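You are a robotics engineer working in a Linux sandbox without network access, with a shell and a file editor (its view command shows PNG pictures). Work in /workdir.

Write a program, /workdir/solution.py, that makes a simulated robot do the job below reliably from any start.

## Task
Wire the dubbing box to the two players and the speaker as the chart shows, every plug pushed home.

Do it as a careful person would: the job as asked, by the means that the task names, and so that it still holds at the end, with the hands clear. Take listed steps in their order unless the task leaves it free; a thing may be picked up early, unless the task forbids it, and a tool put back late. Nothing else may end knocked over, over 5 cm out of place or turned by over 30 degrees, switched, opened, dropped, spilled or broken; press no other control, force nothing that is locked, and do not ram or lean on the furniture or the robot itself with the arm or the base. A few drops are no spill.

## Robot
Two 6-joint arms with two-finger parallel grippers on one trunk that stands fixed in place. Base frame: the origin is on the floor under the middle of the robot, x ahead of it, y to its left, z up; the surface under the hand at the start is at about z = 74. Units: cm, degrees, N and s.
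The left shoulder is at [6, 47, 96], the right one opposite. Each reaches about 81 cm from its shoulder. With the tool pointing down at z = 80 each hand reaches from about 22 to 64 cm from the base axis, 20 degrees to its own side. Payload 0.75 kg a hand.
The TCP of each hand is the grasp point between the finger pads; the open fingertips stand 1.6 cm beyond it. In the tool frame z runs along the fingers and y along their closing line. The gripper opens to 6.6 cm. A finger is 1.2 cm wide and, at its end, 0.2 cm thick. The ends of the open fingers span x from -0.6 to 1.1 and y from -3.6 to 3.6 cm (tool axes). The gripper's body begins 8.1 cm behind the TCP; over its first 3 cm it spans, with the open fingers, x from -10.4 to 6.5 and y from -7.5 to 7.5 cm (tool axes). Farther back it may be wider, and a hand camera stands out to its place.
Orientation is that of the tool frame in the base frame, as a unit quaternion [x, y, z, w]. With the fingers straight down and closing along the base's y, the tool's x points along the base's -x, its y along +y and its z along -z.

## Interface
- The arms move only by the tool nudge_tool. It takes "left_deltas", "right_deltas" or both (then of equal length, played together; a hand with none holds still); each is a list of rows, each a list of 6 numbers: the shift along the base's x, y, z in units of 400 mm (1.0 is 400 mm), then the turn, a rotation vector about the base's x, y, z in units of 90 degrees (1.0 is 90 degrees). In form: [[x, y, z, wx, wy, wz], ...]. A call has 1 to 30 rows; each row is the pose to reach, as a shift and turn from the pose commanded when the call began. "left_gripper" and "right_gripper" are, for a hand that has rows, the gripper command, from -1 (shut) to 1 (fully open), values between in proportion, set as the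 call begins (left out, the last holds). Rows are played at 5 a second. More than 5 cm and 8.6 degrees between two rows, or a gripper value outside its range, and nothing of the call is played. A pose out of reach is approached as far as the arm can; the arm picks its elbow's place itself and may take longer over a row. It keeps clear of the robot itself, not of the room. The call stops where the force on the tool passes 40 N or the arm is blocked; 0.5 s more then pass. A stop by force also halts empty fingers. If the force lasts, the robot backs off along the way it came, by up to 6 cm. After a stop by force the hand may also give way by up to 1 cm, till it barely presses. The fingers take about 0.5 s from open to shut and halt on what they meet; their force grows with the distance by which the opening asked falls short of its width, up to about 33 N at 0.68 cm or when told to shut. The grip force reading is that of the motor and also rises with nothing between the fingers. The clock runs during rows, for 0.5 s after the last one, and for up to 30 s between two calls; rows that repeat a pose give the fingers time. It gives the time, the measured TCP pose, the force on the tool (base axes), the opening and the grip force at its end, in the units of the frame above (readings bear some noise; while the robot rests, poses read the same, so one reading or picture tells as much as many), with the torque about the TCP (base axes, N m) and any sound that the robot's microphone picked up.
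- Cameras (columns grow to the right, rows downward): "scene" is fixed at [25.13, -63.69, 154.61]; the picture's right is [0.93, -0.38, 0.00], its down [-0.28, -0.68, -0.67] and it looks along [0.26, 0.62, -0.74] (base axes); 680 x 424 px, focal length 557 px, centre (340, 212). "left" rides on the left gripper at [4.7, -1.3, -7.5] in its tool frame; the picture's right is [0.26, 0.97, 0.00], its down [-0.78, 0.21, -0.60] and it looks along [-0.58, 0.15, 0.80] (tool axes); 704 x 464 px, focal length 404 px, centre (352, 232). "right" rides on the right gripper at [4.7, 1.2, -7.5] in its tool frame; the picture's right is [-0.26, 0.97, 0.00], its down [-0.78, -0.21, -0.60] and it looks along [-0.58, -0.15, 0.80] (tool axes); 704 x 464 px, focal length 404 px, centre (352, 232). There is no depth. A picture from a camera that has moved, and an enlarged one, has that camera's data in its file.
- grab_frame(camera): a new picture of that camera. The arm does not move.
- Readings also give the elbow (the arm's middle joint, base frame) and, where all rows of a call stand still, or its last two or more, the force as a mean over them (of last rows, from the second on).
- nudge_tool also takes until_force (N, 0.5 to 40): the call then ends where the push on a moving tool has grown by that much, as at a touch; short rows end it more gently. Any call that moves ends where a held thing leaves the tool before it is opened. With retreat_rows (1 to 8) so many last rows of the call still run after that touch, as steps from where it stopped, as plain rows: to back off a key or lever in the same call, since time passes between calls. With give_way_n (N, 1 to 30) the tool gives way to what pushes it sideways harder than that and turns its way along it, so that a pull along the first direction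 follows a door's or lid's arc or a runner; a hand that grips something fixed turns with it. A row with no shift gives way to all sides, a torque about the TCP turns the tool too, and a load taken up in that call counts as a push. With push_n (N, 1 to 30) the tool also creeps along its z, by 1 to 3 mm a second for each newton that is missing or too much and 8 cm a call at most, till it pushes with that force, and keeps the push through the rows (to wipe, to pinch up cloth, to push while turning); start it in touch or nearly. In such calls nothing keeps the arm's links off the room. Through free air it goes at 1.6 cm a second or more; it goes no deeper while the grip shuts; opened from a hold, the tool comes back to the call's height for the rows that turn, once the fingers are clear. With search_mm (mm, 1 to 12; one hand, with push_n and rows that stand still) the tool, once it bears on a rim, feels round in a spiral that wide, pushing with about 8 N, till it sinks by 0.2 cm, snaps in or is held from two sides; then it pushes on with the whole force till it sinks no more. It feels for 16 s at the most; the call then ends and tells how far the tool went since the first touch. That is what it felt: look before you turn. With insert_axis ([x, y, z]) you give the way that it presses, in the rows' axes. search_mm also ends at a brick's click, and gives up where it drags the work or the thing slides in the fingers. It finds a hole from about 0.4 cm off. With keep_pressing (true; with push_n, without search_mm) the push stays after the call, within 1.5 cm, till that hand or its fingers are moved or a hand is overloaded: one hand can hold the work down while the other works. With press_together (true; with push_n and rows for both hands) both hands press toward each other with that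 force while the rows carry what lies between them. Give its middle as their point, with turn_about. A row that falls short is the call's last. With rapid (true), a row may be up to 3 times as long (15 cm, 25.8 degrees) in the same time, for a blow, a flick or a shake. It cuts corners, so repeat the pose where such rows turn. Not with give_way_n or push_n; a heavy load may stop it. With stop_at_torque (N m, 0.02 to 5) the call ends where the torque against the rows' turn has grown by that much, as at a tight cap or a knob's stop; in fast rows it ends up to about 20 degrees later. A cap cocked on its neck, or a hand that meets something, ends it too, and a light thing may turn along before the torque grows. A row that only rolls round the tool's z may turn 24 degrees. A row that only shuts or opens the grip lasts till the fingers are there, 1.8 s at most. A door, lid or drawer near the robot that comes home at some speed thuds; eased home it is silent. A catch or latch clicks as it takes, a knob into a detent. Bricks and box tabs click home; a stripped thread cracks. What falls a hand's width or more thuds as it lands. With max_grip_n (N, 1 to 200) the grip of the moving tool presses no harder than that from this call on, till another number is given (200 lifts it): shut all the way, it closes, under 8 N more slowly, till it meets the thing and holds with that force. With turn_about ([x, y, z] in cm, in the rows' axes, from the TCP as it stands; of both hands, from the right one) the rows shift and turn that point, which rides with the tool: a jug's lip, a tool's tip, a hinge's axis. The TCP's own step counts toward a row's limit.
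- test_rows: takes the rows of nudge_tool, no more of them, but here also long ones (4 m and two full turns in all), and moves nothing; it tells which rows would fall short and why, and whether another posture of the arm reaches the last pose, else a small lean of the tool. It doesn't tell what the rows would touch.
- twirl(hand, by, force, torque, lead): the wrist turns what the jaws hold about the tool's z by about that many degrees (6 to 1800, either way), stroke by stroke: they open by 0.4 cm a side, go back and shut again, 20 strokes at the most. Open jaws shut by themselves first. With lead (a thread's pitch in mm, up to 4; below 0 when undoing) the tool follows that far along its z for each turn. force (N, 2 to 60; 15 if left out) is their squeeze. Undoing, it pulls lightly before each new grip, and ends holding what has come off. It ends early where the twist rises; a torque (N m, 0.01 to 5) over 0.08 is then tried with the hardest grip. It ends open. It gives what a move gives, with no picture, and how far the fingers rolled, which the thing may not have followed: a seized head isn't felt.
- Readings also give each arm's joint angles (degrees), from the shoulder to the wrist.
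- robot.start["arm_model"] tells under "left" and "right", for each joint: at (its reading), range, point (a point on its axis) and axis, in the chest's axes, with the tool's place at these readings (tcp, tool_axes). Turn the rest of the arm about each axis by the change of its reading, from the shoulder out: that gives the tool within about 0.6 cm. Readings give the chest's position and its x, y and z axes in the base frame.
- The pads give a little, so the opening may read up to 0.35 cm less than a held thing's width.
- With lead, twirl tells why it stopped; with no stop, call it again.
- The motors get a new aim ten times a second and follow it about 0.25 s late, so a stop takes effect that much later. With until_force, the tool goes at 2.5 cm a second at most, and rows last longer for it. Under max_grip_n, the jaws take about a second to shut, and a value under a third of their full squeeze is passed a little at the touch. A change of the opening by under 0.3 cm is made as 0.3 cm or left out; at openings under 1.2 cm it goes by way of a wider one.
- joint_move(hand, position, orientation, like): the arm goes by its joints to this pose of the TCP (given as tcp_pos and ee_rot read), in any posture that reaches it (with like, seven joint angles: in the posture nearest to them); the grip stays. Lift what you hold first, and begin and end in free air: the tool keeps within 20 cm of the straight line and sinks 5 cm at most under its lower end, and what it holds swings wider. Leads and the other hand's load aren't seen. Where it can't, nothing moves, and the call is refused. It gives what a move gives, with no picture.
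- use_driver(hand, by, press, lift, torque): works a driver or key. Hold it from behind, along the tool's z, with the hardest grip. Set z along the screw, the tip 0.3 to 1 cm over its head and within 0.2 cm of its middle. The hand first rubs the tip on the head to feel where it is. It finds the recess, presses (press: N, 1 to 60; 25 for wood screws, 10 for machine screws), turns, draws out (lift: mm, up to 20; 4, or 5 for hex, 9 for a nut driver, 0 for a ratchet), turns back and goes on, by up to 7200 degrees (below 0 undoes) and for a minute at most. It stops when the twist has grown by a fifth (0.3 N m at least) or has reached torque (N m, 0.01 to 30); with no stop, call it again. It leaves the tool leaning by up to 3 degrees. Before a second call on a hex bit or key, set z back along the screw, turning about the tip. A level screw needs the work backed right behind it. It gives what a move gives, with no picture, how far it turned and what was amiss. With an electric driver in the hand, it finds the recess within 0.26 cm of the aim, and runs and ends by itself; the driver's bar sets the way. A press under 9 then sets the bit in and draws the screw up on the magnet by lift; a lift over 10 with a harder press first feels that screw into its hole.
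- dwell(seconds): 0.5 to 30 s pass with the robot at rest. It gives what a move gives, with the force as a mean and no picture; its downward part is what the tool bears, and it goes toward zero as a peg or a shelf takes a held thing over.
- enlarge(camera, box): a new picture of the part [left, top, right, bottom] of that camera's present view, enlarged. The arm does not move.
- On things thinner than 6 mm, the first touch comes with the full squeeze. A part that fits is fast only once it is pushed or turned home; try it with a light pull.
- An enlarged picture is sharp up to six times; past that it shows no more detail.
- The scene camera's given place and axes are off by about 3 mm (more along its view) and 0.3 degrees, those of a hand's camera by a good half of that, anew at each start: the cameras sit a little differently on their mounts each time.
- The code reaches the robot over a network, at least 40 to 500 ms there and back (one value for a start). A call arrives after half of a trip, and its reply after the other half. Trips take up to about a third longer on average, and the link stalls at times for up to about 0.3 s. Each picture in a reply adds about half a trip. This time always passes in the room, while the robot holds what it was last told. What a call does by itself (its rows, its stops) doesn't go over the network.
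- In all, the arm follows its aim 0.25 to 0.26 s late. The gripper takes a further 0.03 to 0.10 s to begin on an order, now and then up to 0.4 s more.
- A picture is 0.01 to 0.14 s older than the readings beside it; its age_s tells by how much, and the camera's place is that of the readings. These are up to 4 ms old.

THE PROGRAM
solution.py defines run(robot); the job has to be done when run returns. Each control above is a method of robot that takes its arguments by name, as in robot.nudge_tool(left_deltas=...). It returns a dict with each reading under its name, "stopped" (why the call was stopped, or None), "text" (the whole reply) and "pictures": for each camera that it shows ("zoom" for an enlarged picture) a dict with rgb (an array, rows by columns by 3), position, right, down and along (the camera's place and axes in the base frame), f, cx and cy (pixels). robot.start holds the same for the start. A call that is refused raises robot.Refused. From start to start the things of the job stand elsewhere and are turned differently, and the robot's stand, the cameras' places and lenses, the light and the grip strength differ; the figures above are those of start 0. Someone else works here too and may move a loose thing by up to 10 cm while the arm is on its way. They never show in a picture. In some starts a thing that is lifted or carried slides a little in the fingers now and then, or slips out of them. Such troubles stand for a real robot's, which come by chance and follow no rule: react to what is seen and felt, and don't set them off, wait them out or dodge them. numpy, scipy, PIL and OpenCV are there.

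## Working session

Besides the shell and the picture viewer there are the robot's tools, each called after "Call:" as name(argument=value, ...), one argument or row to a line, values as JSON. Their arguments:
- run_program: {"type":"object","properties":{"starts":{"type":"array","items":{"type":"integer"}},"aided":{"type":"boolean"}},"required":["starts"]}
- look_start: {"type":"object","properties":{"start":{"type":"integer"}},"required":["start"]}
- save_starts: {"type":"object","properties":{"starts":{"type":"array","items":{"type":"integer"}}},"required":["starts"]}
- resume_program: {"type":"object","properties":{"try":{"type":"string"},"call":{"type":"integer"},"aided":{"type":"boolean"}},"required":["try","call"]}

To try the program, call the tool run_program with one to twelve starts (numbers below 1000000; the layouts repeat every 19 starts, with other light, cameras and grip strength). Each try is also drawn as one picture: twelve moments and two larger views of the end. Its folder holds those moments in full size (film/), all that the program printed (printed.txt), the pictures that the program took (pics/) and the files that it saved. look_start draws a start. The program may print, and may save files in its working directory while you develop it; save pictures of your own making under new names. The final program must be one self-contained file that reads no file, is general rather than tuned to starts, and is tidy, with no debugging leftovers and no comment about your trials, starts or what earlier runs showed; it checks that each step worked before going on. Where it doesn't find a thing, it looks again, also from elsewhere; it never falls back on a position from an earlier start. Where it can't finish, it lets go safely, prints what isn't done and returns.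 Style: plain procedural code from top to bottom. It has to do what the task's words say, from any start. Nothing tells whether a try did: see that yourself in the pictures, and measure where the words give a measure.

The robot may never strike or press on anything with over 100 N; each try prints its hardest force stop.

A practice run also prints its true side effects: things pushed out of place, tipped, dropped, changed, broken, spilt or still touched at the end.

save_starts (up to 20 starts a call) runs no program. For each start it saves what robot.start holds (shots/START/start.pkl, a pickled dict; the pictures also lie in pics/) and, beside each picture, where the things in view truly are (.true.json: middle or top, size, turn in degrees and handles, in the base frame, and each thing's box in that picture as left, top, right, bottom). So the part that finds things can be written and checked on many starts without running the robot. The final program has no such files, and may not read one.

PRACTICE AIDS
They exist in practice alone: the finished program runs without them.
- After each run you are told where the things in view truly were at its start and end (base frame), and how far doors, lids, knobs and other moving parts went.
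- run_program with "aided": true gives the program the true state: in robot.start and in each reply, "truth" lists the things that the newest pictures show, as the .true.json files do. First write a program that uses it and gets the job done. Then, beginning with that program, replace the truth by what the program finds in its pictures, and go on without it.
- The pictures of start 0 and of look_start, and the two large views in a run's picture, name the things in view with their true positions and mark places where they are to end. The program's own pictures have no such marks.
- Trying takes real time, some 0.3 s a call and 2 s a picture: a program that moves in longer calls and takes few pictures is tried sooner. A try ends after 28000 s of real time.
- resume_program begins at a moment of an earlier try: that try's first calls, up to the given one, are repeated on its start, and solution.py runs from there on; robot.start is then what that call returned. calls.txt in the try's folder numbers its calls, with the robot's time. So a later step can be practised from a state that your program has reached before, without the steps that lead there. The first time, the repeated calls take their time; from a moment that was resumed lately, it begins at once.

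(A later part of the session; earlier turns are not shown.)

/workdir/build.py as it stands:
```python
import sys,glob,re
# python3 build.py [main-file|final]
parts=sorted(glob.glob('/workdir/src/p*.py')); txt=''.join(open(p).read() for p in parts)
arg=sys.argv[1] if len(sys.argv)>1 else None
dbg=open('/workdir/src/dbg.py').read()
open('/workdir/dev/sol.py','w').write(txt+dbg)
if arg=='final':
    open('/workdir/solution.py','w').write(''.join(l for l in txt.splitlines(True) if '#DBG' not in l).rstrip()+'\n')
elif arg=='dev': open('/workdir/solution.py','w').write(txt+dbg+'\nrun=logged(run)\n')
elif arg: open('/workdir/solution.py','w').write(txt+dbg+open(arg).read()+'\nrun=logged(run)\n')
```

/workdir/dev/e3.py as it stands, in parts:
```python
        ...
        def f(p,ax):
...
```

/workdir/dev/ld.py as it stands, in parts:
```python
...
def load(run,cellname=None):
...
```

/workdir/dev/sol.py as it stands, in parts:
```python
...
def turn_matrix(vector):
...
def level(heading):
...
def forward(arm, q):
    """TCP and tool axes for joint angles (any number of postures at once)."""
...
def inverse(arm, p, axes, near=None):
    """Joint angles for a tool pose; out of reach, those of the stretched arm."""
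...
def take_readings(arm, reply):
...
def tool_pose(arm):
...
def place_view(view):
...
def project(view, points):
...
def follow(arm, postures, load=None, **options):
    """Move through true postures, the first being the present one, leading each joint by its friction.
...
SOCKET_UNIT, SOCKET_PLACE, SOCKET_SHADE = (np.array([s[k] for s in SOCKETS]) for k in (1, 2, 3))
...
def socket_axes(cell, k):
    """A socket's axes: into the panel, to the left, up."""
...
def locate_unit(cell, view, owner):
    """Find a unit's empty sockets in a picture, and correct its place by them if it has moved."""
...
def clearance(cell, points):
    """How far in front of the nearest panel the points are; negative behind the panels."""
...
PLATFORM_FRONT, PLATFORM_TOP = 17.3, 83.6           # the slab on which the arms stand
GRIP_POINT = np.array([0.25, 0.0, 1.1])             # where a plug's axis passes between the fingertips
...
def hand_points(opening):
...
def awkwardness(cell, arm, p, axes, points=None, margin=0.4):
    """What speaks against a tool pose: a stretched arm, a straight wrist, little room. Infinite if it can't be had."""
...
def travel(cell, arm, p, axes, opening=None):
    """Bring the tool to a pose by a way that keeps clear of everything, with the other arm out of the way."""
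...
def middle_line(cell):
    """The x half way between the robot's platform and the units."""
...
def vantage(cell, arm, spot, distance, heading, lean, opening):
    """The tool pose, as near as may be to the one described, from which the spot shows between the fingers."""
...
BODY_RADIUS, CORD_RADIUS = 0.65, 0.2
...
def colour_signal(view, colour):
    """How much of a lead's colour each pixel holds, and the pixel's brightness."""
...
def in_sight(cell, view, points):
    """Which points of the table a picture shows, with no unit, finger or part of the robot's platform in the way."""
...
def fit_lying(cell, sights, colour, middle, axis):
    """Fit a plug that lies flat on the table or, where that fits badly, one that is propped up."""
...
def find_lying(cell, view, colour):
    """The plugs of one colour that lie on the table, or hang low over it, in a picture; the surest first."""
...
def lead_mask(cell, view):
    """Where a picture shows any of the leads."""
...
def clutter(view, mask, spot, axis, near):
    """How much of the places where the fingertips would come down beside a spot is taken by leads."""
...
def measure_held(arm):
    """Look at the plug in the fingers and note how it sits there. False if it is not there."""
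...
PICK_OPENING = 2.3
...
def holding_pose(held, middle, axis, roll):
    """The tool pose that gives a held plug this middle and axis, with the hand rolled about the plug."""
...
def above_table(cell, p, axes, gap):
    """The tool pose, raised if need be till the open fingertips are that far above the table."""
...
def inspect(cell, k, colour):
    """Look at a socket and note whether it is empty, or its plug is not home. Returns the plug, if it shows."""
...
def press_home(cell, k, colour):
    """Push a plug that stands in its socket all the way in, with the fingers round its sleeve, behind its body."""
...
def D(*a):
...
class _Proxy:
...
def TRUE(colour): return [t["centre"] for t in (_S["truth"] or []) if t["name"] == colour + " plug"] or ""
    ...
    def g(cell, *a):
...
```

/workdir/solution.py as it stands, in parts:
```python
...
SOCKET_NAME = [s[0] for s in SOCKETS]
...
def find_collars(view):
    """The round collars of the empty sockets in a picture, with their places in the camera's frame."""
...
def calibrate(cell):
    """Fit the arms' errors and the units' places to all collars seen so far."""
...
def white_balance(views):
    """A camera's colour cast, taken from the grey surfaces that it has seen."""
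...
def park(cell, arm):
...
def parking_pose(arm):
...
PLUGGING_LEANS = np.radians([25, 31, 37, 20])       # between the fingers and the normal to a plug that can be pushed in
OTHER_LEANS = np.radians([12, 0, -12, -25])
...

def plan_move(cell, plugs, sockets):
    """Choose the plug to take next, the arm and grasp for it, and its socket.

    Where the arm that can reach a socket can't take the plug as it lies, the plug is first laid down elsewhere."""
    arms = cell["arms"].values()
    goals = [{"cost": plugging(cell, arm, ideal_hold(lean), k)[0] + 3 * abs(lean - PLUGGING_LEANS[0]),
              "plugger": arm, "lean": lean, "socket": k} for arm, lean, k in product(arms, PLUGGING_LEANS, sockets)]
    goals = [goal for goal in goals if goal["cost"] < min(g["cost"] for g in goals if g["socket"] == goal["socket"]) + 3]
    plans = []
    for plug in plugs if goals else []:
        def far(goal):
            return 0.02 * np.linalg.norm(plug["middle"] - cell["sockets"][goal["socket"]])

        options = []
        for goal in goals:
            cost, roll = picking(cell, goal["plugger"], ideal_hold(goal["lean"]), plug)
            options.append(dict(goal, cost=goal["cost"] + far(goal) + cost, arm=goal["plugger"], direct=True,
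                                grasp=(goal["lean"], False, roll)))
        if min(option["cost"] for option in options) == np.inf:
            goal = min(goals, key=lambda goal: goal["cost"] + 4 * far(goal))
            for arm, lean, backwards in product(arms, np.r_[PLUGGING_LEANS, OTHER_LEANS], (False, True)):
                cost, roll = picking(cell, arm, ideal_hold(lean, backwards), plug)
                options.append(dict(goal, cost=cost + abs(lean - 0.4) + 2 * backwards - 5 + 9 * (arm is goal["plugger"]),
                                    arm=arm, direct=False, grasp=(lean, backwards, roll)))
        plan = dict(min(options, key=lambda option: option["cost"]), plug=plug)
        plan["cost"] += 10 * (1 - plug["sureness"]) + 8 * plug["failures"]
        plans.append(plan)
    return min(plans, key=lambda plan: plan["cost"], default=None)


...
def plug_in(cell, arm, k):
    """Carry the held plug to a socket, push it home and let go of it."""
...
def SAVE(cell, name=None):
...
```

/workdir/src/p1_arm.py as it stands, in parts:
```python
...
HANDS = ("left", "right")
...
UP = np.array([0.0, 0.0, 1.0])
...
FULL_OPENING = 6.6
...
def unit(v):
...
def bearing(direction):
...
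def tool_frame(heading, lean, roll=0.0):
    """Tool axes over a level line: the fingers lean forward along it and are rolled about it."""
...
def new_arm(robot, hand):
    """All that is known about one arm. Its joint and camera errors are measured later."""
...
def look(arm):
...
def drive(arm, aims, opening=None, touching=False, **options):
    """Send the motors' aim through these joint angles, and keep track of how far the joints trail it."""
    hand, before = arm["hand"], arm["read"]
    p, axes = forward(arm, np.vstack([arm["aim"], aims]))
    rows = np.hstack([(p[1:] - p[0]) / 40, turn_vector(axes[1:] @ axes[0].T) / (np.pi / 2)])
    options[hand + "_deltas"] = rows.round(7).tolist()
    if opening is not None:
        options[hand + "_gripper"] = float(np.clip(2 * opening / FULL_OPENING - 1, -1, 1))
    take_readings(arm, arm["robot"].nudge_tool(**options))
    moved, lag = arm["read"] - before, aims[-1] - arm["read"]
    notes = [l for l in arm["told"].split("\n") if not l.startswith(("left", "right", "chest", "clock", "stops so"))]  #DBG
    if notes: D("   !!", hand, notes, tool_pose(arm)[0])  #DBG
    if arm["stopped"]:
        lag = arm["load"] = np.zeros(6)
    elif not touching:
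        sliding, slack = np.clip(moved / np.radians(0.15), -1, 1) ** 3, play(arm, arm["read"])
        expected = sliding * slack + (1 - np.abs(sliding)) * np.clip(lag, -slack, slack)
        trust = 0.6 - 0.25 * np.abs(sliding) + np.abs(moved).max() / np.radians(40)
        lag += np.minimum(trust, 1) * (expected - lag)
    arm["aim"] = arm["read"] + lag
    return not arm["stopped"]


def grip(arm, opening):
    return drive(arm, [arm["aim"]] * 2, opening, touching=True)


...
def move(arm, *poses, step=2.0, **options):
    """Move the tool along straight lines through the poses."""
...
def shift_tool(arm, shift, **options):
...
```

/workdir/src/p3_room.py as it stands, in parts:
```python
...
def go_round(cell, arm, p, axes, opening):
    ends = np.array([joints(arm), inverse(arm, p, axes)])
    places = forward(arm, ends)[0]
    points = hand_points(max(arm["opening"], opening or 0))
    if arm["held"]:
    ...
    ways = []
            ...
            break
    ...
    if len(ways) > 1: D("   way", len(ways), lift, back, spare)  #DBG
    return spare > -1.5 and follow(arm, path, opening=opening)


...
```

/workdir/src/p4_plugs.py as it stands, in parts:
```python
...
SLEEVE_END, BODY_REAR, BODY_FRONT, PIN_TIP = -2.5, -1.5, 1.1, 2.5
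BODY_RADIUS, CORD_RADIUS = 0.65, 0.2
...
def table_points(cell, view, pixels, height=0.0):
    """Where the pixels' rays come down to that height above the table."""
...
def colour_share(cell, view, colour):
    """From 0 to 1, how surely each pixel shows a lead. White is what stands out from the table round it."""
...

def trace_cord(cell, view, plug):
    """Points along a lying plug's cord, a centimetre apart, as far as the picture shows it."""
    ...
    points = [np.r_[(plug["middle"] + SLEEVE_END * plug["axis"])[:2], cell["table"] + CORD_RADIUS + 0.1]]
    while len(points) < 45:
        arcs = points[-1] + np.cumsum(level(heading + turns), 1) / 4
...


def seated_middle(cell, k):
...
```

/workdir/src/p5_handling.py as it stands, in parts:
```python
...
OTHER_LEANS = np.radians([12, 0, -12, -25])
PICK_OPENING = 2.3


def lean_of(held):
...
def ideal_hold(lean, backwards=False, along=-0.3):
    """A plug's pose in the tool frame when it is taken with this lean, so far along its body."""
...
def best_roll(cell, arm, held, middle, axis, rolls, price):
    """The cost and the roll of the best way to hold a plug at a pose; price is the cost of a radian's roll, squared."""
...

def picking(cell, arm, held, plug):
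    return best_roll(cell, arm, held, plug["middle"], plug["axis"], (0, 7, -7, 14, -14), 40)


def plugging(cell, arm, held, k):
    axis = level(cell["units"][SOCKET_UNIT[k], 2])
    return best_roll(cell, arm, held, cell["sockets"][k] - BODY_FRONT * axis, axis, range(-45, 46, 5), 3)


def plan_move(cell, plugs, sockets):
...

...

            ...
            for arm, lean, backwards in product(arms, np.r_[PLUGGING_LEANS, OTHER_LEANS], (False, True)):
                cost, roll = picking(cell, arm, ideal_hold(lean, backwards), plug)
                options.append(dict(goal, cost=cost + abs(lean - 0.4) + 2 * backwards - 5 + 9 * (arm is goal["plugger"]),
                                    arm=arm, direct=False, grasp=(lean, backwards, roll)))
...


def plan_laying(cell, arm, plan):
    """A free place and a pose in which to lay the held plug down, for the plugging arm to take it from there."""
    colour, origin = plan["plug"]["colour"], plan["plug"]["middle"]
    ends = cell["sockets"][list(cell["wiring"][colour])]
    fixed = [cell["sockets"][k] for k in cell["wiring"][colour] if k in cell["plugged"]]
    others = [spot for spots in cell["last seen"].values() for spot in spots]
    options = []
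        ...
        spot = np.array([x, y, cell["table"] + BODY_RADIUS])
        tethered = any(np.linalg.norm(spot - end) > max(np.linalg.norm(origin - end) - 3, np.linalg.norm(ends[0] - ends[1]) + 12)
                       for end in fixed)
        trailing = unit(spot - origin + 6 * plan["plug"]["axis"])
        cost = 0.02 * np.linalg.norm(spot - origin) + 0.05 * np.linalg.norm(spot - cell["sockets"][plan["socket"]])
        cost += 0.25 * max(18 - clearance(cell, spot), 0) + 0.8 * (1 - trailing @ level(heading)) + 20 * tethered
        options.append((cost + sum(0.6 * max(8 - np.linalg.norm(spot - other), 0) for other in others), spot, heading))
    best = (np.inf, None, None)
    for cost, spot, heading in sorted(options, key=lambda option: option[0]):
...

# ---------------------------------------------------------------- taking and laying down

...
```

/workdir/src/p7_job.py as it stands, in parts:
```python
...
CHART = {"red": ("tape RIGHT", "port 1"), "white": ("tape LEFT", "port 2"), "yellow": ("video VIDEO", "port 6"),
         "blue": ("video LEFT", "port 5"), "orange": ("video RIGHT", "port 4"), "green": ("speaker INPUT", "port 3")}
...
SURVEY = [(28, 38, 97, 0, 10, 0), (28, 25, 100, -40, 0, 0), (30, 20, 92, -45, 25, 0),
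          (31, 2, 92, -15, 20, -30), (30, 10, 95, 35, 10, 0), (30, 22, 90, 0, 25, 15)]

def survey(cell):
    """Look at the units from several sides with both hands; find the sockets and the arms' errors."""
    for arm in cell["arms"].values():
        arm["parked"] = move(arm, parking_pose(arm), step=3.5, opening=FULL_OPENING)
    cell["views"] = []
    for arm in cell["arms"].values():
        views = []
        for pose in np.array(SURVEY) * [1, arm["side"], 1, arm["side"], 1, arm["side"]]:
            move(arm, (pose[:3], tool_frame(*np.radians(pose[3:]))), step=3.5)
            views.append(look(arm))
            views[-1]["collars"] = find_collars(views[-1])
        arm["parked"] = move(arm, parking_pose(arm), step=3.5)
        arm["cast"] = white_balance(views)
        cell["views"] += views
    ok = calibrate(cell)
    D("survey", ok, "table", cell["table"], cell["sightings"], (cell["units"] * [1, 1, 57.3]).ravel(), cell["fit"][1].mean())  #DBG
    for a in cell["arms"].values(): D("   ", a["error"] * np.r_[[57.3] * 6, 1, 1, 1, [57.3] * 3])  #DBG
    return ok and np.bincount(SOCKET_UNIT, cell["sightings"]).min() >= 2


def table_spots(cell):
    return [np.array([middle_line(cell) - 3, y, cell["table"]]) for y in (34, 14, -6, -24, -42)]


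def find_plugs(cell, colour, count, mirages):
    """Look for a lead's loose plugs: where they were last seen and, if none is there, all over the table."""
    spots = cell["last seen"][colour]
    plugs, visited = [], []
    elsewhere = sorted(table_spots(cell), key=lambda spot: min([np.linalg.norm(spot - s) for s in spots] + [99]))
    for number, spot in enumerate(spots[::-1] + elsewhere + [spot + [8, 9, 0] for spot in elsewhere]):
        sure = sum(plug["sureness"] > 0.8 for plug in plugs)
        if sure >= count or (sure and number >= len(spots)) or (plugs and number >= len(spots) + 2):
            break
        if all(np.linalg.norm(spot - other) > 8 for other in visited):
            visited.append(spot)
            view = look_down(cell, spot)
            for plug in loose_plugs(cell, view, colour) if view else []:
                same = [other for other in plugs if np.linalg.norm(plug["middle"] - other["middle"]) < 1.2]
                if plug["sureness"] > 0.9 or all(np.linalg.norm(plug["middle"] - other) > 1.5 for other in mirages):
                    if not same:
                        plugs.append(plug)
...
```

```bash
cd /workdir; python3 - <<'E'
import sys; sys.path.insert(0,'/workdir/dev')
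from sol import *
st,log=pickle.load(open('runs/013_start0/log.pkl','rb'))
for n,name,kw,e in log:
    if 351<=n<=361 and name=='nudge_tool':
        r=np.array(kw.get('left_deltas',kw.get('right_deltas'))); print(n,list(kw)[-1],len(r),r[-1]*[40,40,40,90,90,90],e['left_tcp_pos'],e['left_joint angles'],e['clock'])
E
```

```text
351 right_deltas 20 [  -6.85  -40.54   22.45    3.22   -5.74 -101.85] [27.91, 40.49, 102.68] [17.8, -24.3, 0.0, 120.3, -1.4, 84.3, 16.7] 681.2
352 left_gripper 17 [  8.04 -38.31 -22.26   2.11   1.55 -79.58] [35.72, 2.88, 79.68] [56.8, 48.2, 0.0, 65.1, -2.3, 68.7, -23.0] 685.6
354 left_gripper 30 [  -5.1     8.89   -4.61   -8.1    90.62 -155.19] [31.87, 9.73, 76.75] [62.4, 70.4, 0.0, 39.3, -17.9, 114.0, 116.7] 692.1
355 left_gripper 1 [0. 0. 0. 0. 0. 0.] [31.84, 9.75, 76.75] [62.4, 70.5, 0.0, 39.0, -17.9, 114.2, 116.9] 693.4
357 left_gripper 12 [  3.01  -5.35   2.35 -13.67 -20.29  11.21] [32.47, 8.72, 76.75] [61.5, 70.7, 0.0, 36.6, -15.8, 112.8, 102.1] 696.0
358 left_gripper 13 [  0.74  -2.19   1.53  -2.26 -32.83  32.76] [32.16, 8.78, 76.61] [61.5, 70.7, 0.0, 37.0, -15.0, 112.8, 91.1] 697.7
359 left_gripper 16 [  0.72  -1.78   0.97  -1.58 -33.05  33.78] [31.74, 9.34, 76.39] [61.4, 69.9, 0.0, 39.5, -14.3, 112.4, 70.2] 699.6
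360 left_deltas 18 [  1.68  -3.05   0.08  -0.16 -59.19  60.67] [31.76, 9.47, 76.36] [61.3, 69.3, 0.0, 40.7, -14.1, 111.6, 66.8] 701.0
361 left_gripper 2 [0. 0. 0. 0. 0. 0.] [31.44, 9.95, 75.53] [61.3, 70.1, 0.0, 41.3, -13.8, 111.6, 66.6] 702.7
```

```bash
cd /workdir; python3 - <<'E'
import sys; sys.path.insert(0,'/workdir/dev')
from ld import *
cell,V,log=load('013_start0'); st=pickle.load(open('shots/0/start.pkl','rb')); print(st['arm_model']['left']['range']); a=cell['arms']['left']; print(np.degrees(a['error'][:6]))
L={n:(kw,e) for n,name,kw,e in log if name=='nudge_tool'}
take_readings(a,L[352][1]); p,ax=forward(a,a['read']); q=a['read']
for r in np.array(L[354][0]['left_deltas'])[::3]:
    q=inverse(a,p+40*r[:3],turn_matrix(r[3:]*np.pi/2)@ax,q); print(np.degrees(q),p+40*r[:3])
print(L[354][1]['text'][:300])
print([(f['middle'],f['axis']) for f in find_lying(cell,V[353],'white')])
E
```

```text
[[-175.0, 175.0], [-104.0, 70.0], [0.0, 0.0], [2.0, 178.0], [-175.0, 175.0], [-105.0, 126.0], [-175.0, 175.0]]
[ 0.52 -0.06 -0.07 -2.48 -0.64 -0.31]
[-57.06  60.24  52.88   3.03  70.85  15.68] [35.53  3.25 79.51]
[-57.8   62.55  49.98   5.23  77.02  -5.55] [34.98  4.3  78.98]
[-58.6   65.18  46.89   7.41  83.21 -26.76] [34.42  5.34 78.46]
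[-59.43  68.11  43.61   9.58  89.44 -47.94] [33.85  6.37 77.93]
[-60.26  71.34  40.18  11.72  95.68 -69.11] [33.27  7.39 77.4 ]
[-61.06  74.85  36.59  13.85 101.91 -90.27] [32.68  8.41 76.87]
[ -61.79   78.62   32.86   15.96  108.13 -111.43] [32.07  9.42 76.34]
[ -62.42   82.64   29.01   18.04  114.3  -132.6 ] [31.46 10.43 75.8 ]
[ -62.92   86.86   25.03   20.11  120.41 -153.8 ] [30.83 11.44 75.25]
[ -63.05   88.31   23.68   20.79  122.43 -160.88] [30.62 11.77 75.07]
clock: 692.1
left_tcp_pos: [31.87, 9.73, 76.75]
left_ee_rot: [-0.424, 0.813, 0.368, 0.153]
left_force: [-6.9, 13.6, 3.6]
left_torque: [-0.18, 0.04, -0.12]
left_opening: 2.99
left_grasp_force: 0.0
left_joint angles: [62.4, 70.4, 0.0, 39.3, -17.9, 114.0, 116.7]
left_elbow: [20.01, 20.2, 100.51]
left h
[(array([36.5 ,  1.32, 74.86]), array([-0.2 ,  0.98, -0.02]))]
```

```bash
cd /workdir; python3 - <<'E'
s=open('src/p3_room.py').read()
s=s.replace('''    return spare > -1.5 and follow(arm, path, opening=opening)
''','''    return spare > -1.5 and follow(arm, path, opening=opening) and np.linalg.norm(tool_pose(arm)[0] - p) < 2.5
''')
open('src/p3_room.py','w').write(s)

s=open('src/p4_plugs.py').read()
old=s[s.index('def trace_cord('):s.index('    while len(points) < 45:')]
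s=s.replace(old,'''def trace_cord(cell, view, colour, start, heading):
    """Points along a cord, a centimetre apart, from a start on it as far as the picture shows it."""
    share = cv2.GaussianBlur(colour_share(cell, view, colour), (0, 0), 1.5)
    kinks, bends = (g.ravel() for g in np.meshgrid(np.linspace(-0.45, 0.45, 19), np.linspace(-0.35, 0.35, 11)))
    turns = kinks[:, None] + bends[:, None] * np.arange(14) / 4
    points = [table_points(cell, view, project(view, start), CORD_RADIUS + 0.1)]
''')
open('src/p4_plugs.py','w').write(s)

s=open('src/p5_handling.py').read()
s=s.replace('''def picking(cell, arm, held, plug):
    return best_roll(cell, arm, held, plug["middle"], plug["axis"], (0, 7, -7, 14, -14), 40)
''','''def picking(cell, arm, held, plug, steepest=14):
    return best_roll(cell, arm, held, plug["middle"], plug["axis"], range(-steepest, steepest + 1, 7), 40)
''')
s=s.replace('''    axis = level(cell["units"][SOCKET_UNIT[k], 2])
    return best_roll(cell, arm, held, cell["sockets"][k] - BODY_FRONT * axis, axis, range(-45, 46, 5), 3)
''','''    return best_roll(cell, arm, held, seated_middle(cell, k), socket_axes(cell, k)[:, 0], range(-45, 46, 5), 3)
''')
s=s.replace('''picking(cell, arm, ideal_hold(lean, backwards), plug)
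''','''picking(cell, arm, ideal_hold(lean, backwards), plug, 28)
''')
old=s[s.index('    ends = cell["sockets"][list(cell["wiring"][colour])]'):s.index('    others = [spot')]
s=s.replace(old,'')
old=s[s.index('        tethered = any('):s.index('        trailing = ')]
s=s.replace(old,'')
s=s.replace('''0.8 * (1 - trailing @ level(heading)) + 20 * tethered
''','''0.8 * (1 - trailing @ level(heading))
        cost += 0.7 * max(8 - slack(cell, colour, spot + SLEEVE_END * level(heading)), 0)
''')
s=s.replace('''def plan_laying(cell, arm, plan):''','''def slack(cell, colour, spot):
    """How much of a lead's cord is left over when it runs straight from its plugged end to a spot."""
    ends = [seated_middle(cell, k) + SLEEVE_END * socket_axes(cell, k)[:, 0]
            for k in cell["wiring"][colour] if k in cell["plugged"]]
    return min([CORD_LENGTH[colour] - np.linalg.norm(spot - end) for end in ends], default=np.inf)


def plan_laying(cell, arm, plan):''')
s=s.replace('''PICK_OPENING = 2.3
''','''PICK_OPENING = 2.3
CORD_LENGTH = {"red": 22, "yellow": 22, "white": 38, "blue": 40, "orange": 58, "green": 68}
''')
i=s.index('# ---------------------------------------------------------------- taking and laying down')
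open('src/p5_handling.py','w').write(s[:i].rstrip()+'\n')
E
mv src/p5_handling.py src/p5_a_planning.py
python3 - <<'E'
import json,glob,collections,numpy as np
L=collections.defaultdict(list)
for s in range(19):
    t=json.load(open(f'/workdir/shots/{s}/pics/000_scene.true.json')); t=t if isinstance(t,list) else t.get('things',t)
    for x in t:
        if x['name'].endswith('lead'):
            c=np.array(x['corners'])[:,:2]; d=np.linalg.norm(c-np.roll(c,1,0),axis=1); L[x['name']].append(round(float(np.sort(d)[2:].mean()),1))
for k,v in L.items(): print(k,v)
print([x for x in t if x['name'].startswith('red')])
E
```

```text
green lead [36.2, 36.2, 36.8, 35.5, 36.2, 36.1, 36.3, 36.1, 36.2, 36.1, 36.2, 36.9, 36.8, 36.2, 36.1, 36.2, 36.4, 15.3, 35.0]
white lead [21.6, 21.6, 21.2, 21.3, 21.4, 21.4, 21.4, 21.0, 21.5, 21.4, 21.8, 21.4, 21.3, 21.4, 21.4, 21.3, 21.4, 21.8, 21.4]
red lead [12.8, 12.9, 12.7, 12.7, 12.8, 12.7, 12.7, 12.5, 12.7, 12.7, 12.9, 12.6, 12.7, 12.7, 12.4, 12.7, 12.7, 13.0, 12.8]
yellow lead [13.2, 13.0, 13.0, 12.8, 13.1, 13.1, 13.1, 13.2, 13.0, 12.8, 13.1, 12.8, 12.9, 13.2, 13.2, 12.9, 12.9, 13.2, 13.2]
blue lead [22.0, 22.2, 22.3, 22.1, 21.8, 22.0, 22.0, 22.2, 22.2, 21.8, 22.1, 22.1, 22.3, 22.1, 22.0, 22.2, 22.1, 22.2, 22.2]
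orange lead [31.8, 31.5, 31.7, 31.7, 31.7, 31.4, 31.6, 31.3, 31.7, 31.3, 31.7, 31.7, 31.7, 31.5, 31.6, 31.5, 31.7, 31.7, 31.7]
[{'name': 'red lead', 'centre': [48.9, -26.6, 74.5], 'corners': [[43.4, -21.7, 74.5], [50.7, -32.3, 74.5], [53.2, -30.6, 74.2], [46.8, -19.7, 74.6]], 'top_z': 74.8, 'box': [305, 269, 378, 298]}, {'name': 'red plug', 'centre': [42.3, -19.7, 74.8], 'size': [1.3, 1.3, 5.0], 'yaw': 37.0, 'tilt': 97, 'foot_top_z': [73.6, 76.0], 'box': [285, 267, 306, 280]}, {'name': 'red plug', 'centre': [45.8, -17.7, 74.6], 'size': [1.3, 1.3, 5.0], 'yaw': 29.0, 'tilt': 90, 'foot_top_z': [73.7, 75.6], 'box': [300, 262, 321, 272]}]
```

```bash
cd /workdir; sed -i 's/^CORD_LENGTH = .*/CORD_LENGTH = {"red": 27, "yellow": 28, "white": 44, "blue": 46, "orange": 65, "green": 74}/' src/p5_a_planning.py
cat > src/p5_b_searching.py <<'E'


# ---------------------------------------------------------------- searching the table

def look_down(cell, spot, heading=0.0):
    """A picture of the table round a spot, by whichever arm has the better view of it."""
    spot = np.array([max(spot[0] - 2, PLATFORM_FRONT + 1.5), spot[1], cell["table"]])
    spot[0] -= np.clip(3 - clearance(cell, spot), 0, 10)
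    lean = np.radians(np.interp(spot[0] - PLATFORM_FRONT, [2, 12], [-36, -12]))
    options = [(vantage(cell, arm, spot, 28, heading, lean, FULL_OPENING), arm) for arm in cell["arms"].values()
               if arm["side"] * spot[1] > -16]
    (cost, p, axes), arm = min(options, key=lambda option: option[0][0] + 1.5 * option[1]["parked"])
    return look(arm) if cost < np.inf and travel(cell, arm, p, axes, FULL_OPENING) else None


def sweep(cell, hints, heading=0.0):
    """Pictures that together show the whole table in front of the units, beginning with the hinted spots."""
    grid = np.array([(x, y, cell["table"]) for x in np.arange(PLATFORM_FRONT + 2, 64, 3) for y in range(-62, 51, 4)])
    hints = np.array([np.r_[hint[:2], cell["table"]] for hint in hints])
    unseen = np.vstack([hints, grid[np.abs(clearance(cell, grid) - 20.5) < 17.5]])
    margin = np.array([[1.5, 2.5, 0], [1.5, -2.5, 0], [-1.5, 2.5, 0], [-1.5, -2.5, 0], [0, 0, 0]])
    while len(unseen):
        far = np.linalg.norm(unseen[:, None] - hints, axis=2).min(1)
        spot = unseen[far.argmin()]
        if far.min() > 0:
            spot = unseen[np.linalg.norm(unseen - spot, axis=1) < 14].mean(0)
        view = look_down(cell, spot, heading)
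        apart = np.linalg.norm(unseen - spot, axis=1)
        seen = apart < apart.min() + 4
        if view:
            seen |= in_sight(cell, view, unseen[:, None] + margin).all(1) & (unit(unseen - view["at"])[:, 2] < -0.65)
            yield view
        unseen = unseen[~seen]


def loose_plugs(cell, view, colour):
    """The plugs of a colour in a picture, without those that stand in sockets."""
    seated = np.array([seated_middle(cell, k) - view["at"] for k in cell["wiring"][colour] if k in cell["plugged"]])
    return [plug for plug in find_lying(cell, view, colour)
            if all(np.linalg.norm(np.cross(ray, unit(plug["middle"] - view["at"]))) > 1.6 for ray in seated)]


def find_plugs(cell, colour, count, mirages, heading=0.0):
    """Look for a lead's loose plugs: where they were last seen and, if none is there, all over the table."""
    hints = cell["last seen"][colour][::-1] or [np.array([middle_line(cell), 0, cell["table"]])]
    plugs = []
    for number, view in enumerate(sweep(cell, hints, heading), 1):
        for plug in loose_plugs(cell, view, colour):
            if sum(np.linalg.norm(plug["middle"] - other) < 2 for other in mirages) < 1 + (plug["sureness"] > 0.9):
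                same = [other for other in plugs if np.linalg.norm((plug["middle"] - other["middle"])[:2]) < 1.2]
                if not same:
                    plugs.append(plug)
                elif plug["sureness"] > same[0]["sureness"]:
                    same[0].update(plug)
        sure = sum(plug["sureness"] > 0.8 for plug in plugs)
        if sure >= count or (sure and number >= len(hints)) or (plugs and colour != "white" and number > len(hints)):
            break
    plugs = sorted(plugs, key=lambda plug: -plug["sureness"])
    D(" found", colour, number, [(f["middle"].round(1), int(np.degrees(bearing(f["axis"]))), round(float(f["sureness"]), 2)) for f in plugs[:3]], TRUE(colour))  #DBG
    return plugs[:count]


def look_closely(cell, arm, plug, backwards):
    """The plug as seen from just above it, or None if it is not there."""
    heading = bearing(plug["axis"]) + np.pi * backwards
    cost, p, axes = vantage(cell, arm, plug["middle"], 15, heading, 0, 5.0)
    if cost == np.inf or not travel(cell, arm, p, axes, 5.0):
        return None
    found = loose_plugs(cell, look(arm), plug["colour"])
    D("  close", cost, [(f["middle"], int(np.degrees(bearing(f["axis"]))), round(float(f["sureness"]), 2)) for f in found[:3]], TRUE(plug["colour"]))  #DBG
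    found = [(np.linalg.norm(other["middle"] - plug["middle"]), other) for other in found
             if other["sureness"] > (0.7 if plug["colour"] == "white" else 0.6)]
    gap, nearest = min(found, key=lambda pair: pair[0] - 10 * pair[1]["sureness"], default=(np.inf, None))
    return nearest if gap < 5 else None


def follow_cord(cell, colour, k):
    """Follow a cord by eye from its socket; the pose that a plug would have where it is last seen."""
    into = socket_axes(cell, k)[:, 0]
    cord = [seated_middle(cell, k) + (SLEEVE_END + s) * into for s in (1, 0)]
    for _ in range(6):
        heading = bearing(cord[-1] - cord[-2])
        view = look_down(cell, cord[-1] + 7 * level(heading))
        more = trace_cord(cell, view, colour, cord[-1], heading) if view else []
        if len(more) < 4 or len(cord) > CORD_LENGTH[colour]:
            break
        cord = (cord[:-1] + list(more))[:CORD_LENGTH[colour] + 1]
    axis = unit(cord[-1] - cord[-2])
    D("  followed", len(cord), cord[-1], axis)  #DBG
    return {"colour": colour, "middle": cord[-1] - SLEEVE_END * axis, "axis": axis}
E
cat > src/p5_c_handling.py <<'E'


# ---------------------------------------------------------------- taking and laying down

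def grip_place(cell, plug):
    """How far along its body a plug is best taken, with the least of other cords in the fingers' way."""
    view = plug["sights"][0][0]
    mask, places = lead_mask(cell, view), np.array([-0.4, -0.65, -0.1, -0.9])
    taken = np.array([clutter(view, mask, plug["middle"] + s * plug["axis"], plug["axis"], 0.85) for s in places])
    D("  clutter", taken)  #DBG
    return places[np.argmin(taken + 0.2 * np.abs(places - places[0]))]


def close_on(arm, p, axes, **options):
    """Lower the open fingers to a pose and shut them. False if they don't get there."""
    above = p + 1.4 * unit(UP - axes[2, 1] * axes[:, 1])
    for _ in range(3):
        if not move(arm, (above, axes), opening=PICK_OPENING):
            return False
        aside = abs((tool_pose(arm)[0] - p) @ axes[:, 1])
        if aside < 0.2:
            break
    if aside > 0.6 or not move(arm, (p, axes), step=0.6, load=np.zeros(6)):
        return False
    D("  down", (tool_pose(arm)[0] - p) @ axes, (tool_pose(arm)[0] - p)[2], arm["force"])  #DBG
    return (tool_pose(arm)[0] - p)[2] < 0.65 and grip(arm, 0, **options)


def pick_up(cell, arm, plug, lean, backwards, roll):
    """Take a lying plug by its body and lift it."""
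    held = dict(ideal_hold(lean, backwards, grip_place(cell, plug)), colour=plug["colour"])
    p, axes = holding_pose(held, plug["middle"], plug["axis"], roll)
    if not travel(cell, arm, p + 1.3 * (UP - axes[:, 2]), axes, 3.0):
        return False
    view = look(arm)
    sight = (view, colour_signal(view, plug["colour"])[0])
    again = fit_lying(cell, plug["sights"] + [sight], plug["colour"], plug["middle"], plug["axis"])
    D("  pick refit", again["middle"] - plug["middle"], "h", again["middle"][2] - cell["table"], "pitch", again["axis"][2], again["match"], plug["match"])  #DBG
    if again["match"] < 0.62 * plug["match"]:
        return False
    p, axes = above_table(cell, *holding_pose(held, again["middle"] - 0.1 * UP, again["axis"], roll), -0.3 - 0.5 * abs(roll))
    if not close_on(arm, p, axes) or not 0.95 < arm["opening"] < 1.4:
        D("  bad grip", arm["opening"])  #DBG
        let_go(arm)
        return False
    arm["held"] = dict(held, middle=held["middle"] - max((tool_pose(arm)[0] - p)[2], 0) * UP @ axes)
    return shift_tool(arm, 2 * (UP - axes[:, 2]), step=1.0) and measure_held(arm)


def let_go(arm):
    """Open the fingers a little and draw them back."""
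    arm["held"] = None
    for _ in range(3):
        if arm["opening"] < PICK_OPENING - 0.4:
            grip(arm, PICK_OPENING, max_grip_n=200)
    return shift_tool(arm, 1.2 * UP - 2.8 * tool_pose(arm)[1][:, 2], step=1.0)


def lay_down(cell, arm, plan):
    """Lay the held plug on the table: at a handy place, or failing that, where the hand is."""
    spot, pose = plan_laying(cell, arm, plan) if plan else (None, None)
    if pose is None or not travel(cell, arm, pose[0] + 3 * UP, pose[1]):
        p, axes = tool_pose(arm)
        shift_tool(arm, np.array([np.clip(middle_line(cell) - p[0], -9, 9), 0, 0]))
        spot = np.r_[tool_pose(arm)[0][:2], cell["table"] + BODY_RADIUS]
        pose = (spot, axes)
    move(arm, above_table(cell, *pose, 0.3), step=0.8, load=np.zeros(6))
    cell["last seen"][arm["held"]["colour"]].append(spot)
    let_go(arm)


def plan_tow(cell, view, plug):
    """The arm, the tool pose and the pull with which to draw a plug into the open by its cord."""
    colour, mask = plug["colour"], lead_mask(cell, view)
    cord = trace_cord(cell, view, colour, plug["middle"] + SLEEVE_END * plug["axis"], bearing(-plug["axis"]))
    best = (np.inf,)
    for k in range(2, len(cord) - 1):
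        axis = unit(cord[k - 1] - cord[k + 1])
        cost = 0.15 * k + 10 * clutter(view, mask, cord[k], axis, 0.6) + 3 * tries(cell, cord[k])
        for arm, lean, backwards in product(cell["arms"].values(), np.radians([0, 20, -20]), (False, True)):
            if cost < best[0]:
                held = ideal_hold(lean, backwards, 0.0)
                taking, roll = best_roll(cell, arm, held, cord[k] + 0.3 * UP, axis, (0, 6, -6), 80)
                taking += cost + abs(lean) + 0.5 * arm["parked"]
                if taking < best[0]:
                    best = (taking, k, arm, *holding_pose(held, cord[k] + 0.3 * UP, axis, roll))
    D("  tow", len(cord), best[:2])  #DBG
    if best[0] == np.inf:
        return None
    _, k, arm, p, axes = best
    points, pulls = hand_points(PICK_OPENING), []
    for length, heading in product((9, 13, 17), np.radians(range(0, 360, 20))):
        pull = length * level(heading)
        towards = cord[k] + pull - plug["middle"]
        drawn = max(np.linalg.norm(towards) - k + SLEEVE_END, 0)
        after = plug["middle"] + drawn * unit(towards)
        cost = max(awkwardness(cell, arm, p + part * pull + lift * UP, axes, points) for part, lift in ((0.4, 2), (1, 0)))
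        cost += 0.3 * max(abs(after[0] - middle_line(cell)) - 4, 0) + 0.1 * max(12 - abs(after[1]), abs(after[1]) - 35, 0)
        cost += 0.5 * max(7 + k - SLEEVE_END - np.linalg.norm(towards), 0) + max(k + 5 - slack(cell, colour, cord[k] + pull), 0)
        pulls.append((cost + 0.08 * length, pull))
    cost, pull = min(pulls, key=lambda option: option[0])
    D("  pull", cost, cord[k], pull)  #DBG
    return (arm, p, axes, pull) if cost < np.inf else None


def tow(cell, plug):
    """Draw a plug that can't be taken as it lies into the open. The grip is light, so that a caught cord slips."""
    view = look_down(cell, plug["middle"] - 7 * plug["axis"])
    plan = view and plan_tow(cell, view, plug)
    if not plan:
        return False
    arm, p, axes, pull = plan
    cell["tried"].append(p + axes @ GRIP_POINT)
    if not travel(cell, arm, p + 2.5 * UP, axes, PICK_OPENING):
        return False
    p, axes = above_table(cell, p - UP, axes, -0.35)
    taken = close_on(arm, p, axes, max_grip_n=5) and 0.08 < arm["opening"] < 0.55
    D("  cord grip", tool_pose(arm)[0] - p, arm["opening"], arm["force"], taken)  #DBG
    if taken:
        move(arm, (p + 2 * UP, axes), (p + pull + 2 * UP, axes), (p + pull + UP, axes), step=1.2)
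        cell["last seen"][plug["colour"]].append(plug["middle"] + 0.7 * pull)
    return let_go(arm) and taken
E
python3 - <<'E'
s=open('/workdir/src/p1_arm.py').read()
s=s.replace('''def grip(arm, opening):
    return drive(arm, [arm["aim"]] * 2, opening, touching=True)''','''def grip(arm, opening, **options):
    return drive(arm, [arm["aim"]] * 2, opening, touching=True, **options)''')
open('/workdir/src/p1_arm.py','w').write(s)
E
```

```text
(no output)
```

```bash
cd /workdir; python3 - <<'E'
s=open('src/p5_a_planning.py').read()
s=s.replace('''def plan_move(cell, plugs, sockets):
    """Choose the plug to take next, the arm and grasp for it, and its socket.
''','''def tries(cell, spot):
    """How often something has been tried at a spot."""
    return sum(np.linalg.norm((spot - other)[:2]) < 2 for other in cell["tried"])


def plan_move(cell, plugs, sockets, takers=HANDS):
    """Choose the plug to take next, the arm and grasp for it, and its socket.
''')
s=s.replace('''        options = []
        for goal in goals:
            cost, roll = picking(cell, goal["plugger"], ideal_hold(goal["lean"]), plug)
''','''        options = []
        for goal in goals:
            cost, roll = picking(cell, goal["plugger"], ideal_hold(goal["lean"]), plug)
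            cost += 0.5 * goal["plugger"]["parked"] if goal["plugger"]["hand"] in takers else np.inf
''')
s=s.replace('''            for arm, lean, backwards in product(arms, np.r_[PLUGGING_LEANS, OTHER_LEANS], (False, True)):
''','''            for hand, lean, backwards in product(takers, np.r_[PLUGGING_LEANS, OTHER_LEANS], (False, True)):
                arm = cell["arms"][hand]
''')
s=s.replace('''8 * plug["failures"]''','''8 * tries(cell, plug["middle"])''')
open('src/p5_a_planning.py','w').write(s)

s=open('src/p1_arm.py').read()
s=s.replace('''    take_readings(arm, arm["robot"].nudge_tool(**options))
''','''    try:
        take_readings(arm, arm["robot"].nudge_tool(**options))
    except arm["robot"].Refused:
        D("   !! REFUSED", traceback.format_exc()[-300:])  #DBG
        return False
''')
open('src/p1_arm.py','w').write(s)

s=open('src/p7_job.py').read()
s=s[:s.index('def survey(cell):')]+'''def survey(cell):
    """Look at the units from several sides with both hands; find the sockets and the arms' errors."""
    arms = cell["arms"].values()
    for arm in arms:
        arm["parked"] = move(arm, parking_pose(arm), step=3.5, opening=FULL_OPENING)
    for change in ((0, 0, 0, 0, 0, 0), (3, 5, 1, 8, 4, 0), (-2, -4, 3, -5, -6, 0)):
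        for arm in arms:
            for pose in np.add(SURVEY, change) * [1, arm["side"], 1, arm["side"], 1, arm["side"]]:
                move(arm, (pose[:3], tool_frame(*np.radians(pose[3:]))), step=3.5)
                view = look(arm)
                cell["views"].append(dict(view, collars=find_collars(view)))
            arm["parked"] = move(arm, parking_pose(arm), step=3.5)
            arm["cast"] = white_balance(cell["views"][-len(SURVEY):])
        found = calibrate(cell) and np.bincount(SOCKET_UNIT, cell["sightings"]).min() >= 2
        if "fit" in cell: D("survey", found, "table", cell["table"], cell["sightings"], (cell["units"] * [1, 1, 57.3]).ravel(), cell["fit"][1].mean())  #DBG
        if found:
            return True
    return False


def look_over_table(cell):
    """Note where the plugs of all leads lie."""
    for view in sweep(cell, [np.array([middle_line(cell), y, cell["table"]]) for y in (26, -26)]):
        for colour, spots in cell["last seen"].items():
            for plug in find_lying(cell, view, colour):
                if plug["sureness"] > 0.82 and all(np.linalg.norm((plug["middle"] - spot)[:2]) > 1.6 for spot in spots):
                    spots.append(plug["middle"])
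        if all(len(spots) >= 2 for spots in cell["last seen"].values()):
            break
    D("overview", {colour: len(spots) for colour, spots in cell["last seen"].items()})  #DBG


def confirm(cell, plan, sockets):
    """Look closely at the chosen plug with the hand that is to take it, and plan anew. None if it is not there."""
    for only in (False, True):
        if plan["cost"] == np.inf:
            break
        arm = plan["arm"]
        plug = look_closely(cell, arm, plan["plug"], plan["grasp"][1])
        plan = plug and plan_move(cell, [plug], sockets, [arm["hand"]] if only else HANDS)
        if plan is None or plan["arm"] is arm:
            break
    return plan


def carry_out(cell, plan):
    """Take a plug and plug it in, or lay it down where it can be taken better."""
    arm, plug, k = plan["arm"], plan["plug"], plan["socket"]
    spots = cell["last seen"][plug["colour"]]
    if pick_up(cell, arm, plug, *plan["grasp"]) and plan["direct"] and plug_in(cell, arm, k):
        spots.pop()
        if not cell["plugged"][k]:
            press_home(cell, k, plug["colour"])
    elif not arm["held"]:
        cell["tried"].append(plug["middle"])
    elif arm["opening"] > 0.15:
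        spots.pop()
        lay_down(cell, arm, plan)
    else:
        D(" LOST")  #DBG
        spots.append((tool_pose(arm)[0] + plug["middle"]) / 2)
        let_go(arm)


def wire_lead(cell, colour, heading):
    """Plug in the ends of one lead that are still loose; heading is the side from which they are looked for."""
    mirages, cell["tried"], hauls = [], [], 0
    for _ in range(14):
        SAVE(cell)  #DBG
        sockets = [k for k in cell["wiring"][colour] if k not in cell["plugged"]]
        if not sockets:
            return
        plugs = find_plugs(cell, colour, len(sockets), mirages, heading)
        if not plugs:
            hauls += 1
            seated = [k for k in cell["wiring"][colour] if k in cell["plugged"]]
            if hauls > 2 or not seated or not tow(cell, follow_cord(cell, colour, seated[0])):
                return
            continue
        first = plan_move(cell, plugs, sockets)
        if first is None:
            return
        cell["last seen"][colour] = [plug["middle"] for plug in sorted(plugs, key=lambda plug: plug is first["plug"])]
        plan = confirm(cell, first, sockets)
        if plan: D(" PLAN", colour, plan["arm"]["hand"], "direct" if plan["direct"] else "for " + plan["plugger"]["hand"], SOCKET_NAME[plan["socket"]], np.degrees(plan["grasp"]), plan["cost"])  #DBG
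        if plan is None:
            mirages.append(first["plug"]["middle"])
        elif plan["cost"] == np.inf or tries(cell, plan["plug"]["middle"]) % 3 == 2:
            cell["tried"].append(plan["plug"]["middle"])
            tow(cell, plan["plug"])
        else:
            carry_out(cell, plan)


def left_to_do(cell):
    return ["%s lead in %s" % (colour, SOCKET_NAME[k]) for colour, sockets in cell["wiring"].items() for k in sockets
            if not cell["plugged"].get(k)]


def run(robot):
    # "plugged" tells, for each socket that holds a plug, whether the plug is home.
    cell = {"arms": {hand: new_arm(robot, hand) for hand in HANDS}, "table": 74.0, "views": [], "plugged": {},
            "wiring": {colour: [SOCKET_NAME.index(name) for name in names] for colour, names in CHART.items()},
            "last seen": {colour: [] for colour in CHART}}
    if not survey(cell):
        print("Not done: the sockets were not found, so nothing is wired.")
        return
    look_over_table(cell)
    colour_of = {k: colour for colour, sockets in cell["wiring"].items() for k in sockets}
    for heading in np.radians([0, 45, -45, 0]):
        for colour in CHART:
            wire_lead(cell, colour, heading)
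        D("ROUND", left_to_do(cell))  #DBG
        for k in sorted(cell["plugged"]):
            press_home(cell, k, colour_of[k])
        if not left_to_do(cell):
            break
    for arm in cell["arms"].values():
        if not arm["parked"] and not park(cell, arm):
            shift_tool(arm, 12 * UP)
    D("END", left_to_do(cell), "cpu", time.process_time())  #DBG
    print("Not done: " + ", ".join(left_to_do(cell)) if left_to_do(cell) else "All twelve plugs are home.")
'''
open('src/p7_job.py','w').write(s)
E
cat > dev/lint.py <<'E'
# undefined and unused globals
import sys,dis,builtins,types,ast
src=open('/workdir/solution.py').read(); code=compile(src,'s','exec'); g={}; exec(code,g); used=set()
def walk(c):
    for i in dis.get_instructions(c):
        if i.opname in('LOAD_GLOBAL','LOAD_NAME'):
            used.add(i.argval)
            if i.argval not in g and not hasattr(builtins,i.argval): print('undefined',i.argval,'in',c.co_name)
    for k in c.co_consts:
        if isinstance(k,types.CodeType): walk(k)
walk(code); print('unused',[k for k in g if k not in used and not k.startswith('__')])
print('lines',src.count('\n'),'longest',max(len(l) for l in src.split('\n') if '#DBG' not in l))
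E
python3 build.py dev; python3 dev/lint.py
```

```text
unused ['KEEP', 'LOAD', 'START']
lines 1679 longest 228
```

```bash
cd /workdir; echo "press_home = _guard(press_home)" >> src/dbg.py; python3 build.py dev; cat > dev/t15.py <<'E'
import sys; sys.path.insert(0,'/workdir/dev')
from ld import *
import sol
cell,V,log=load('013_start13'); cell['plugged']={}; cell['tried']=[]
def drive(arm,aims,opening=None,touching=False,**o):
    arm['read']=arm['aim']=aims[-1]; arm['told']=''
    if opening is not None: arm['opening']=max(opening,0.3)
    return True
sol.drive=drive
sol.look=lambda arm: place_view({'arm':arm,'read':arm['read'],'rgb':np.full((464,704,3),90,np.uint8),'f':arm['f'],'opening':arm['opening'],'centre':arm['size']/2})
t=time.time(); G=np.array([(x,y,cell['table']) for x in np.arange(60,17,-2.) for y in np.arange(52,-66,-2.)]); cov=np.zeros(len(G),int)
for v in sweep(cell,[np.array([35,26,74.]),np.array([35,-26,74.])]):
    print(v['arm']['hand'],v['at'],v['axes'][:,2]); cov+=in_sight(cell,v,G)&(unit(G-v['at'])[:,2]<-0.6)
print(time.time()-t)
for r in cov.reshape(22,-1): print(''.join('.123456789++++'[c] for c in r))
v=V[658]; f=find_lying(cell,v,'green'); print([(p['middle'],p['axis']) for p in f])
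for p in f:
    t=time.time(); pl=plan_move(cell,[p],[0,5]); print({k:(x['hand'] if k in('arm','plugger') else x) for k,x in pl.items() if k!='plug'},time.time()-t)
    t=time.time(); r=plan_tow(cell,v,p); print(time.time()-t)
cell['plugged']={0:True}; print(follow_cord(cell,'green',0)); print(tow(cell,f[0])); print(inspect(cell,0,'green')); print(find_plugs(cell,'green',1,[]))
for n in (37,39,41): print(n,[locate_unit(cell,V[n],u) for u in range(4)])
E
python3 dev/t15.py
```

```text
left [ 27.46  22.46 101.05] [ 0.39  0.16 -0.91]
right [ 27.68 -22.22 100.91] [ 0.4  -0.16 -0.91]
right [ 26.86 -34.82 101.31] [ 0.41 -0.15 -0.9 ]
right [ 25.97 -10.09 100.78] [ 0.39 -0.16 -0.91]
left [ 25.51  10.05 100.92] [ 0.39  0.16 -0.91]
left [ 28.28  36.09 101.47] [ 0.4   0.15 -0.9 ]
right [ 25.   -16.4  100.71] [-0.01 -0.16 -0.99]
right [ 24.83 -35.13 101.14] [ 0.   -0.15 -0.99]
right [ 25.25  12.83 100.27] [-0.13 -0.11 -0.99]
left [ 24.84  34.57 101.1 ] [-0.01  0.15 -0.99]
left [ 24.8   24.49 101.  ] [-0.01  0.16 -0.99]
right [ 24.95 -26.27 100.81] [-0.01 -0.16 -0.99]
right [ 25.13  -4.63 100.84] [ 0.05 -0.16 -0.99]
right [ 33.94  -1.6  100.54] [ 0.4   0.08 -0.91]
left [ 24.37  44.79 101.65] [ 0.21  0.15 -0.97]
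right [ 25.14 -48.78 101.44] [ 0.11 -0.15 -0.98]
right [ 38.5  -53.85 100.87] [ 0.39 -0.15 -0.91]
right [ 38.76 -46.28 101.46] [ 0.4  -0.15 -0.9 ]
left [48.42 32.85 99.08] [ 0.57  0.15 -0.81]
left [ 53.91  34.05 100.68] [ 0.39 -0.09 -0.92]
[0 0s]    way 4 0 7 0.59
left [ 18.7   -5.25 102.49] [ 0.2   0.15 -0.97]
left [ 52.87  45.62 100.8 ] [ 0.39  0.15 -0.91]
right [ 24.48 -58.66 101.48] [ 0.28 -0.15 -0.95]
0.316662073135376
2222332244444..............................................
4444444455555.....1........................................
3444555555555.....1........................................
3344455555555.....1........................................
3344445445555.....2.......................................2
33444455443342222222222222112222112222223322222322344433322
33343333322222222221222222112221112222223323322222234433222
22222223322222222221123221112222223333223223332333345333222
12222223222212222221124342223322223333223333321333344444333
12222222222212332223335543335533343223333433443444444444444
11222333334344553322333443335544454556543445434555444444444
12333344344343344422333433333445544555434555333554545444444
12233344344332344422344434333445544554333554333333243444544
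11333333344443344412344433433445544454333554333333221223344
33444444444543334322344533433555655545443544444344343333333
23444455555555443223334544565665654545555655555344442333332
23344444555544433233323444555434644434555655554344422333331
22344443444444443222223333444333333334444555543455422333311
22244332555543333222222222333323333223334444443455333333311
21133333454433333222111222233332222223333244432234333333211
11123322334322332111222332333332222113444354332232111332222
33333333223323444443444433443344444555544444443444333332233
[(array([23.26, 16.35, 74.66]), array([-0.06,  1.  , -0.01])), (array([19.3 , 16.02, 74.89]), array([-0.06,  1.  , -0.07]))]
{'cost': np.float64(6.040351854727499), 'plugger': 'left', 'lean': np.float64(0.4363323129985824), 'socket': 0, 'arm': 'left', 'direct': True, 'grasp': (np.float64(0.4363323129985824), False, np.float64(0.24434609527920614))} 0.09366273880004883
[0 0s]   tow 6 (inf,)
0.1741194725036621
{'cost': np.float64(15.461962694615757), 'plugger': 'left', 'lean': np.float64(0.5410520681182421), 'socket': 0, 'arm': 'left', 'direct': False, 'grasp': (np.float64(0.20943951023931956), False, np.float64(0.4886921905584123))} 0.1898193359375
[0 0s]   tow 18 (inf,)
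0.4021270275115967
[0 0s]   followed 2 [47.44 19.69 78.12] [-1. -0.01 0.]
{'colour': 'green', 'middle': array([44.94, 19.66, 78.12]), 'axis': array([-1.  , -0.01,  0.  ])}
[0 0s]   tow 1 (inf,)
False
[0 0s]   inspect speaker INPUT empty [] gap 1.13 match 0.0 rim 0.0 [0. 0. 0.] [1. 0. 0.]
None
[0 0s]  found green 20 [] 
[]
37 [[], [], [np.int64(4), np.int64(6), np.int64(5), np.int64(8), np.int64(7)], [np.int64(9)]]
39 [[], [], [np.int64(8)], [np.int64(10), np.int64(11), np.int64(9)]]
41 [[], [], [np.int64(8)], [np.int64(10), np.int64(9), np.int64(11)]]
```

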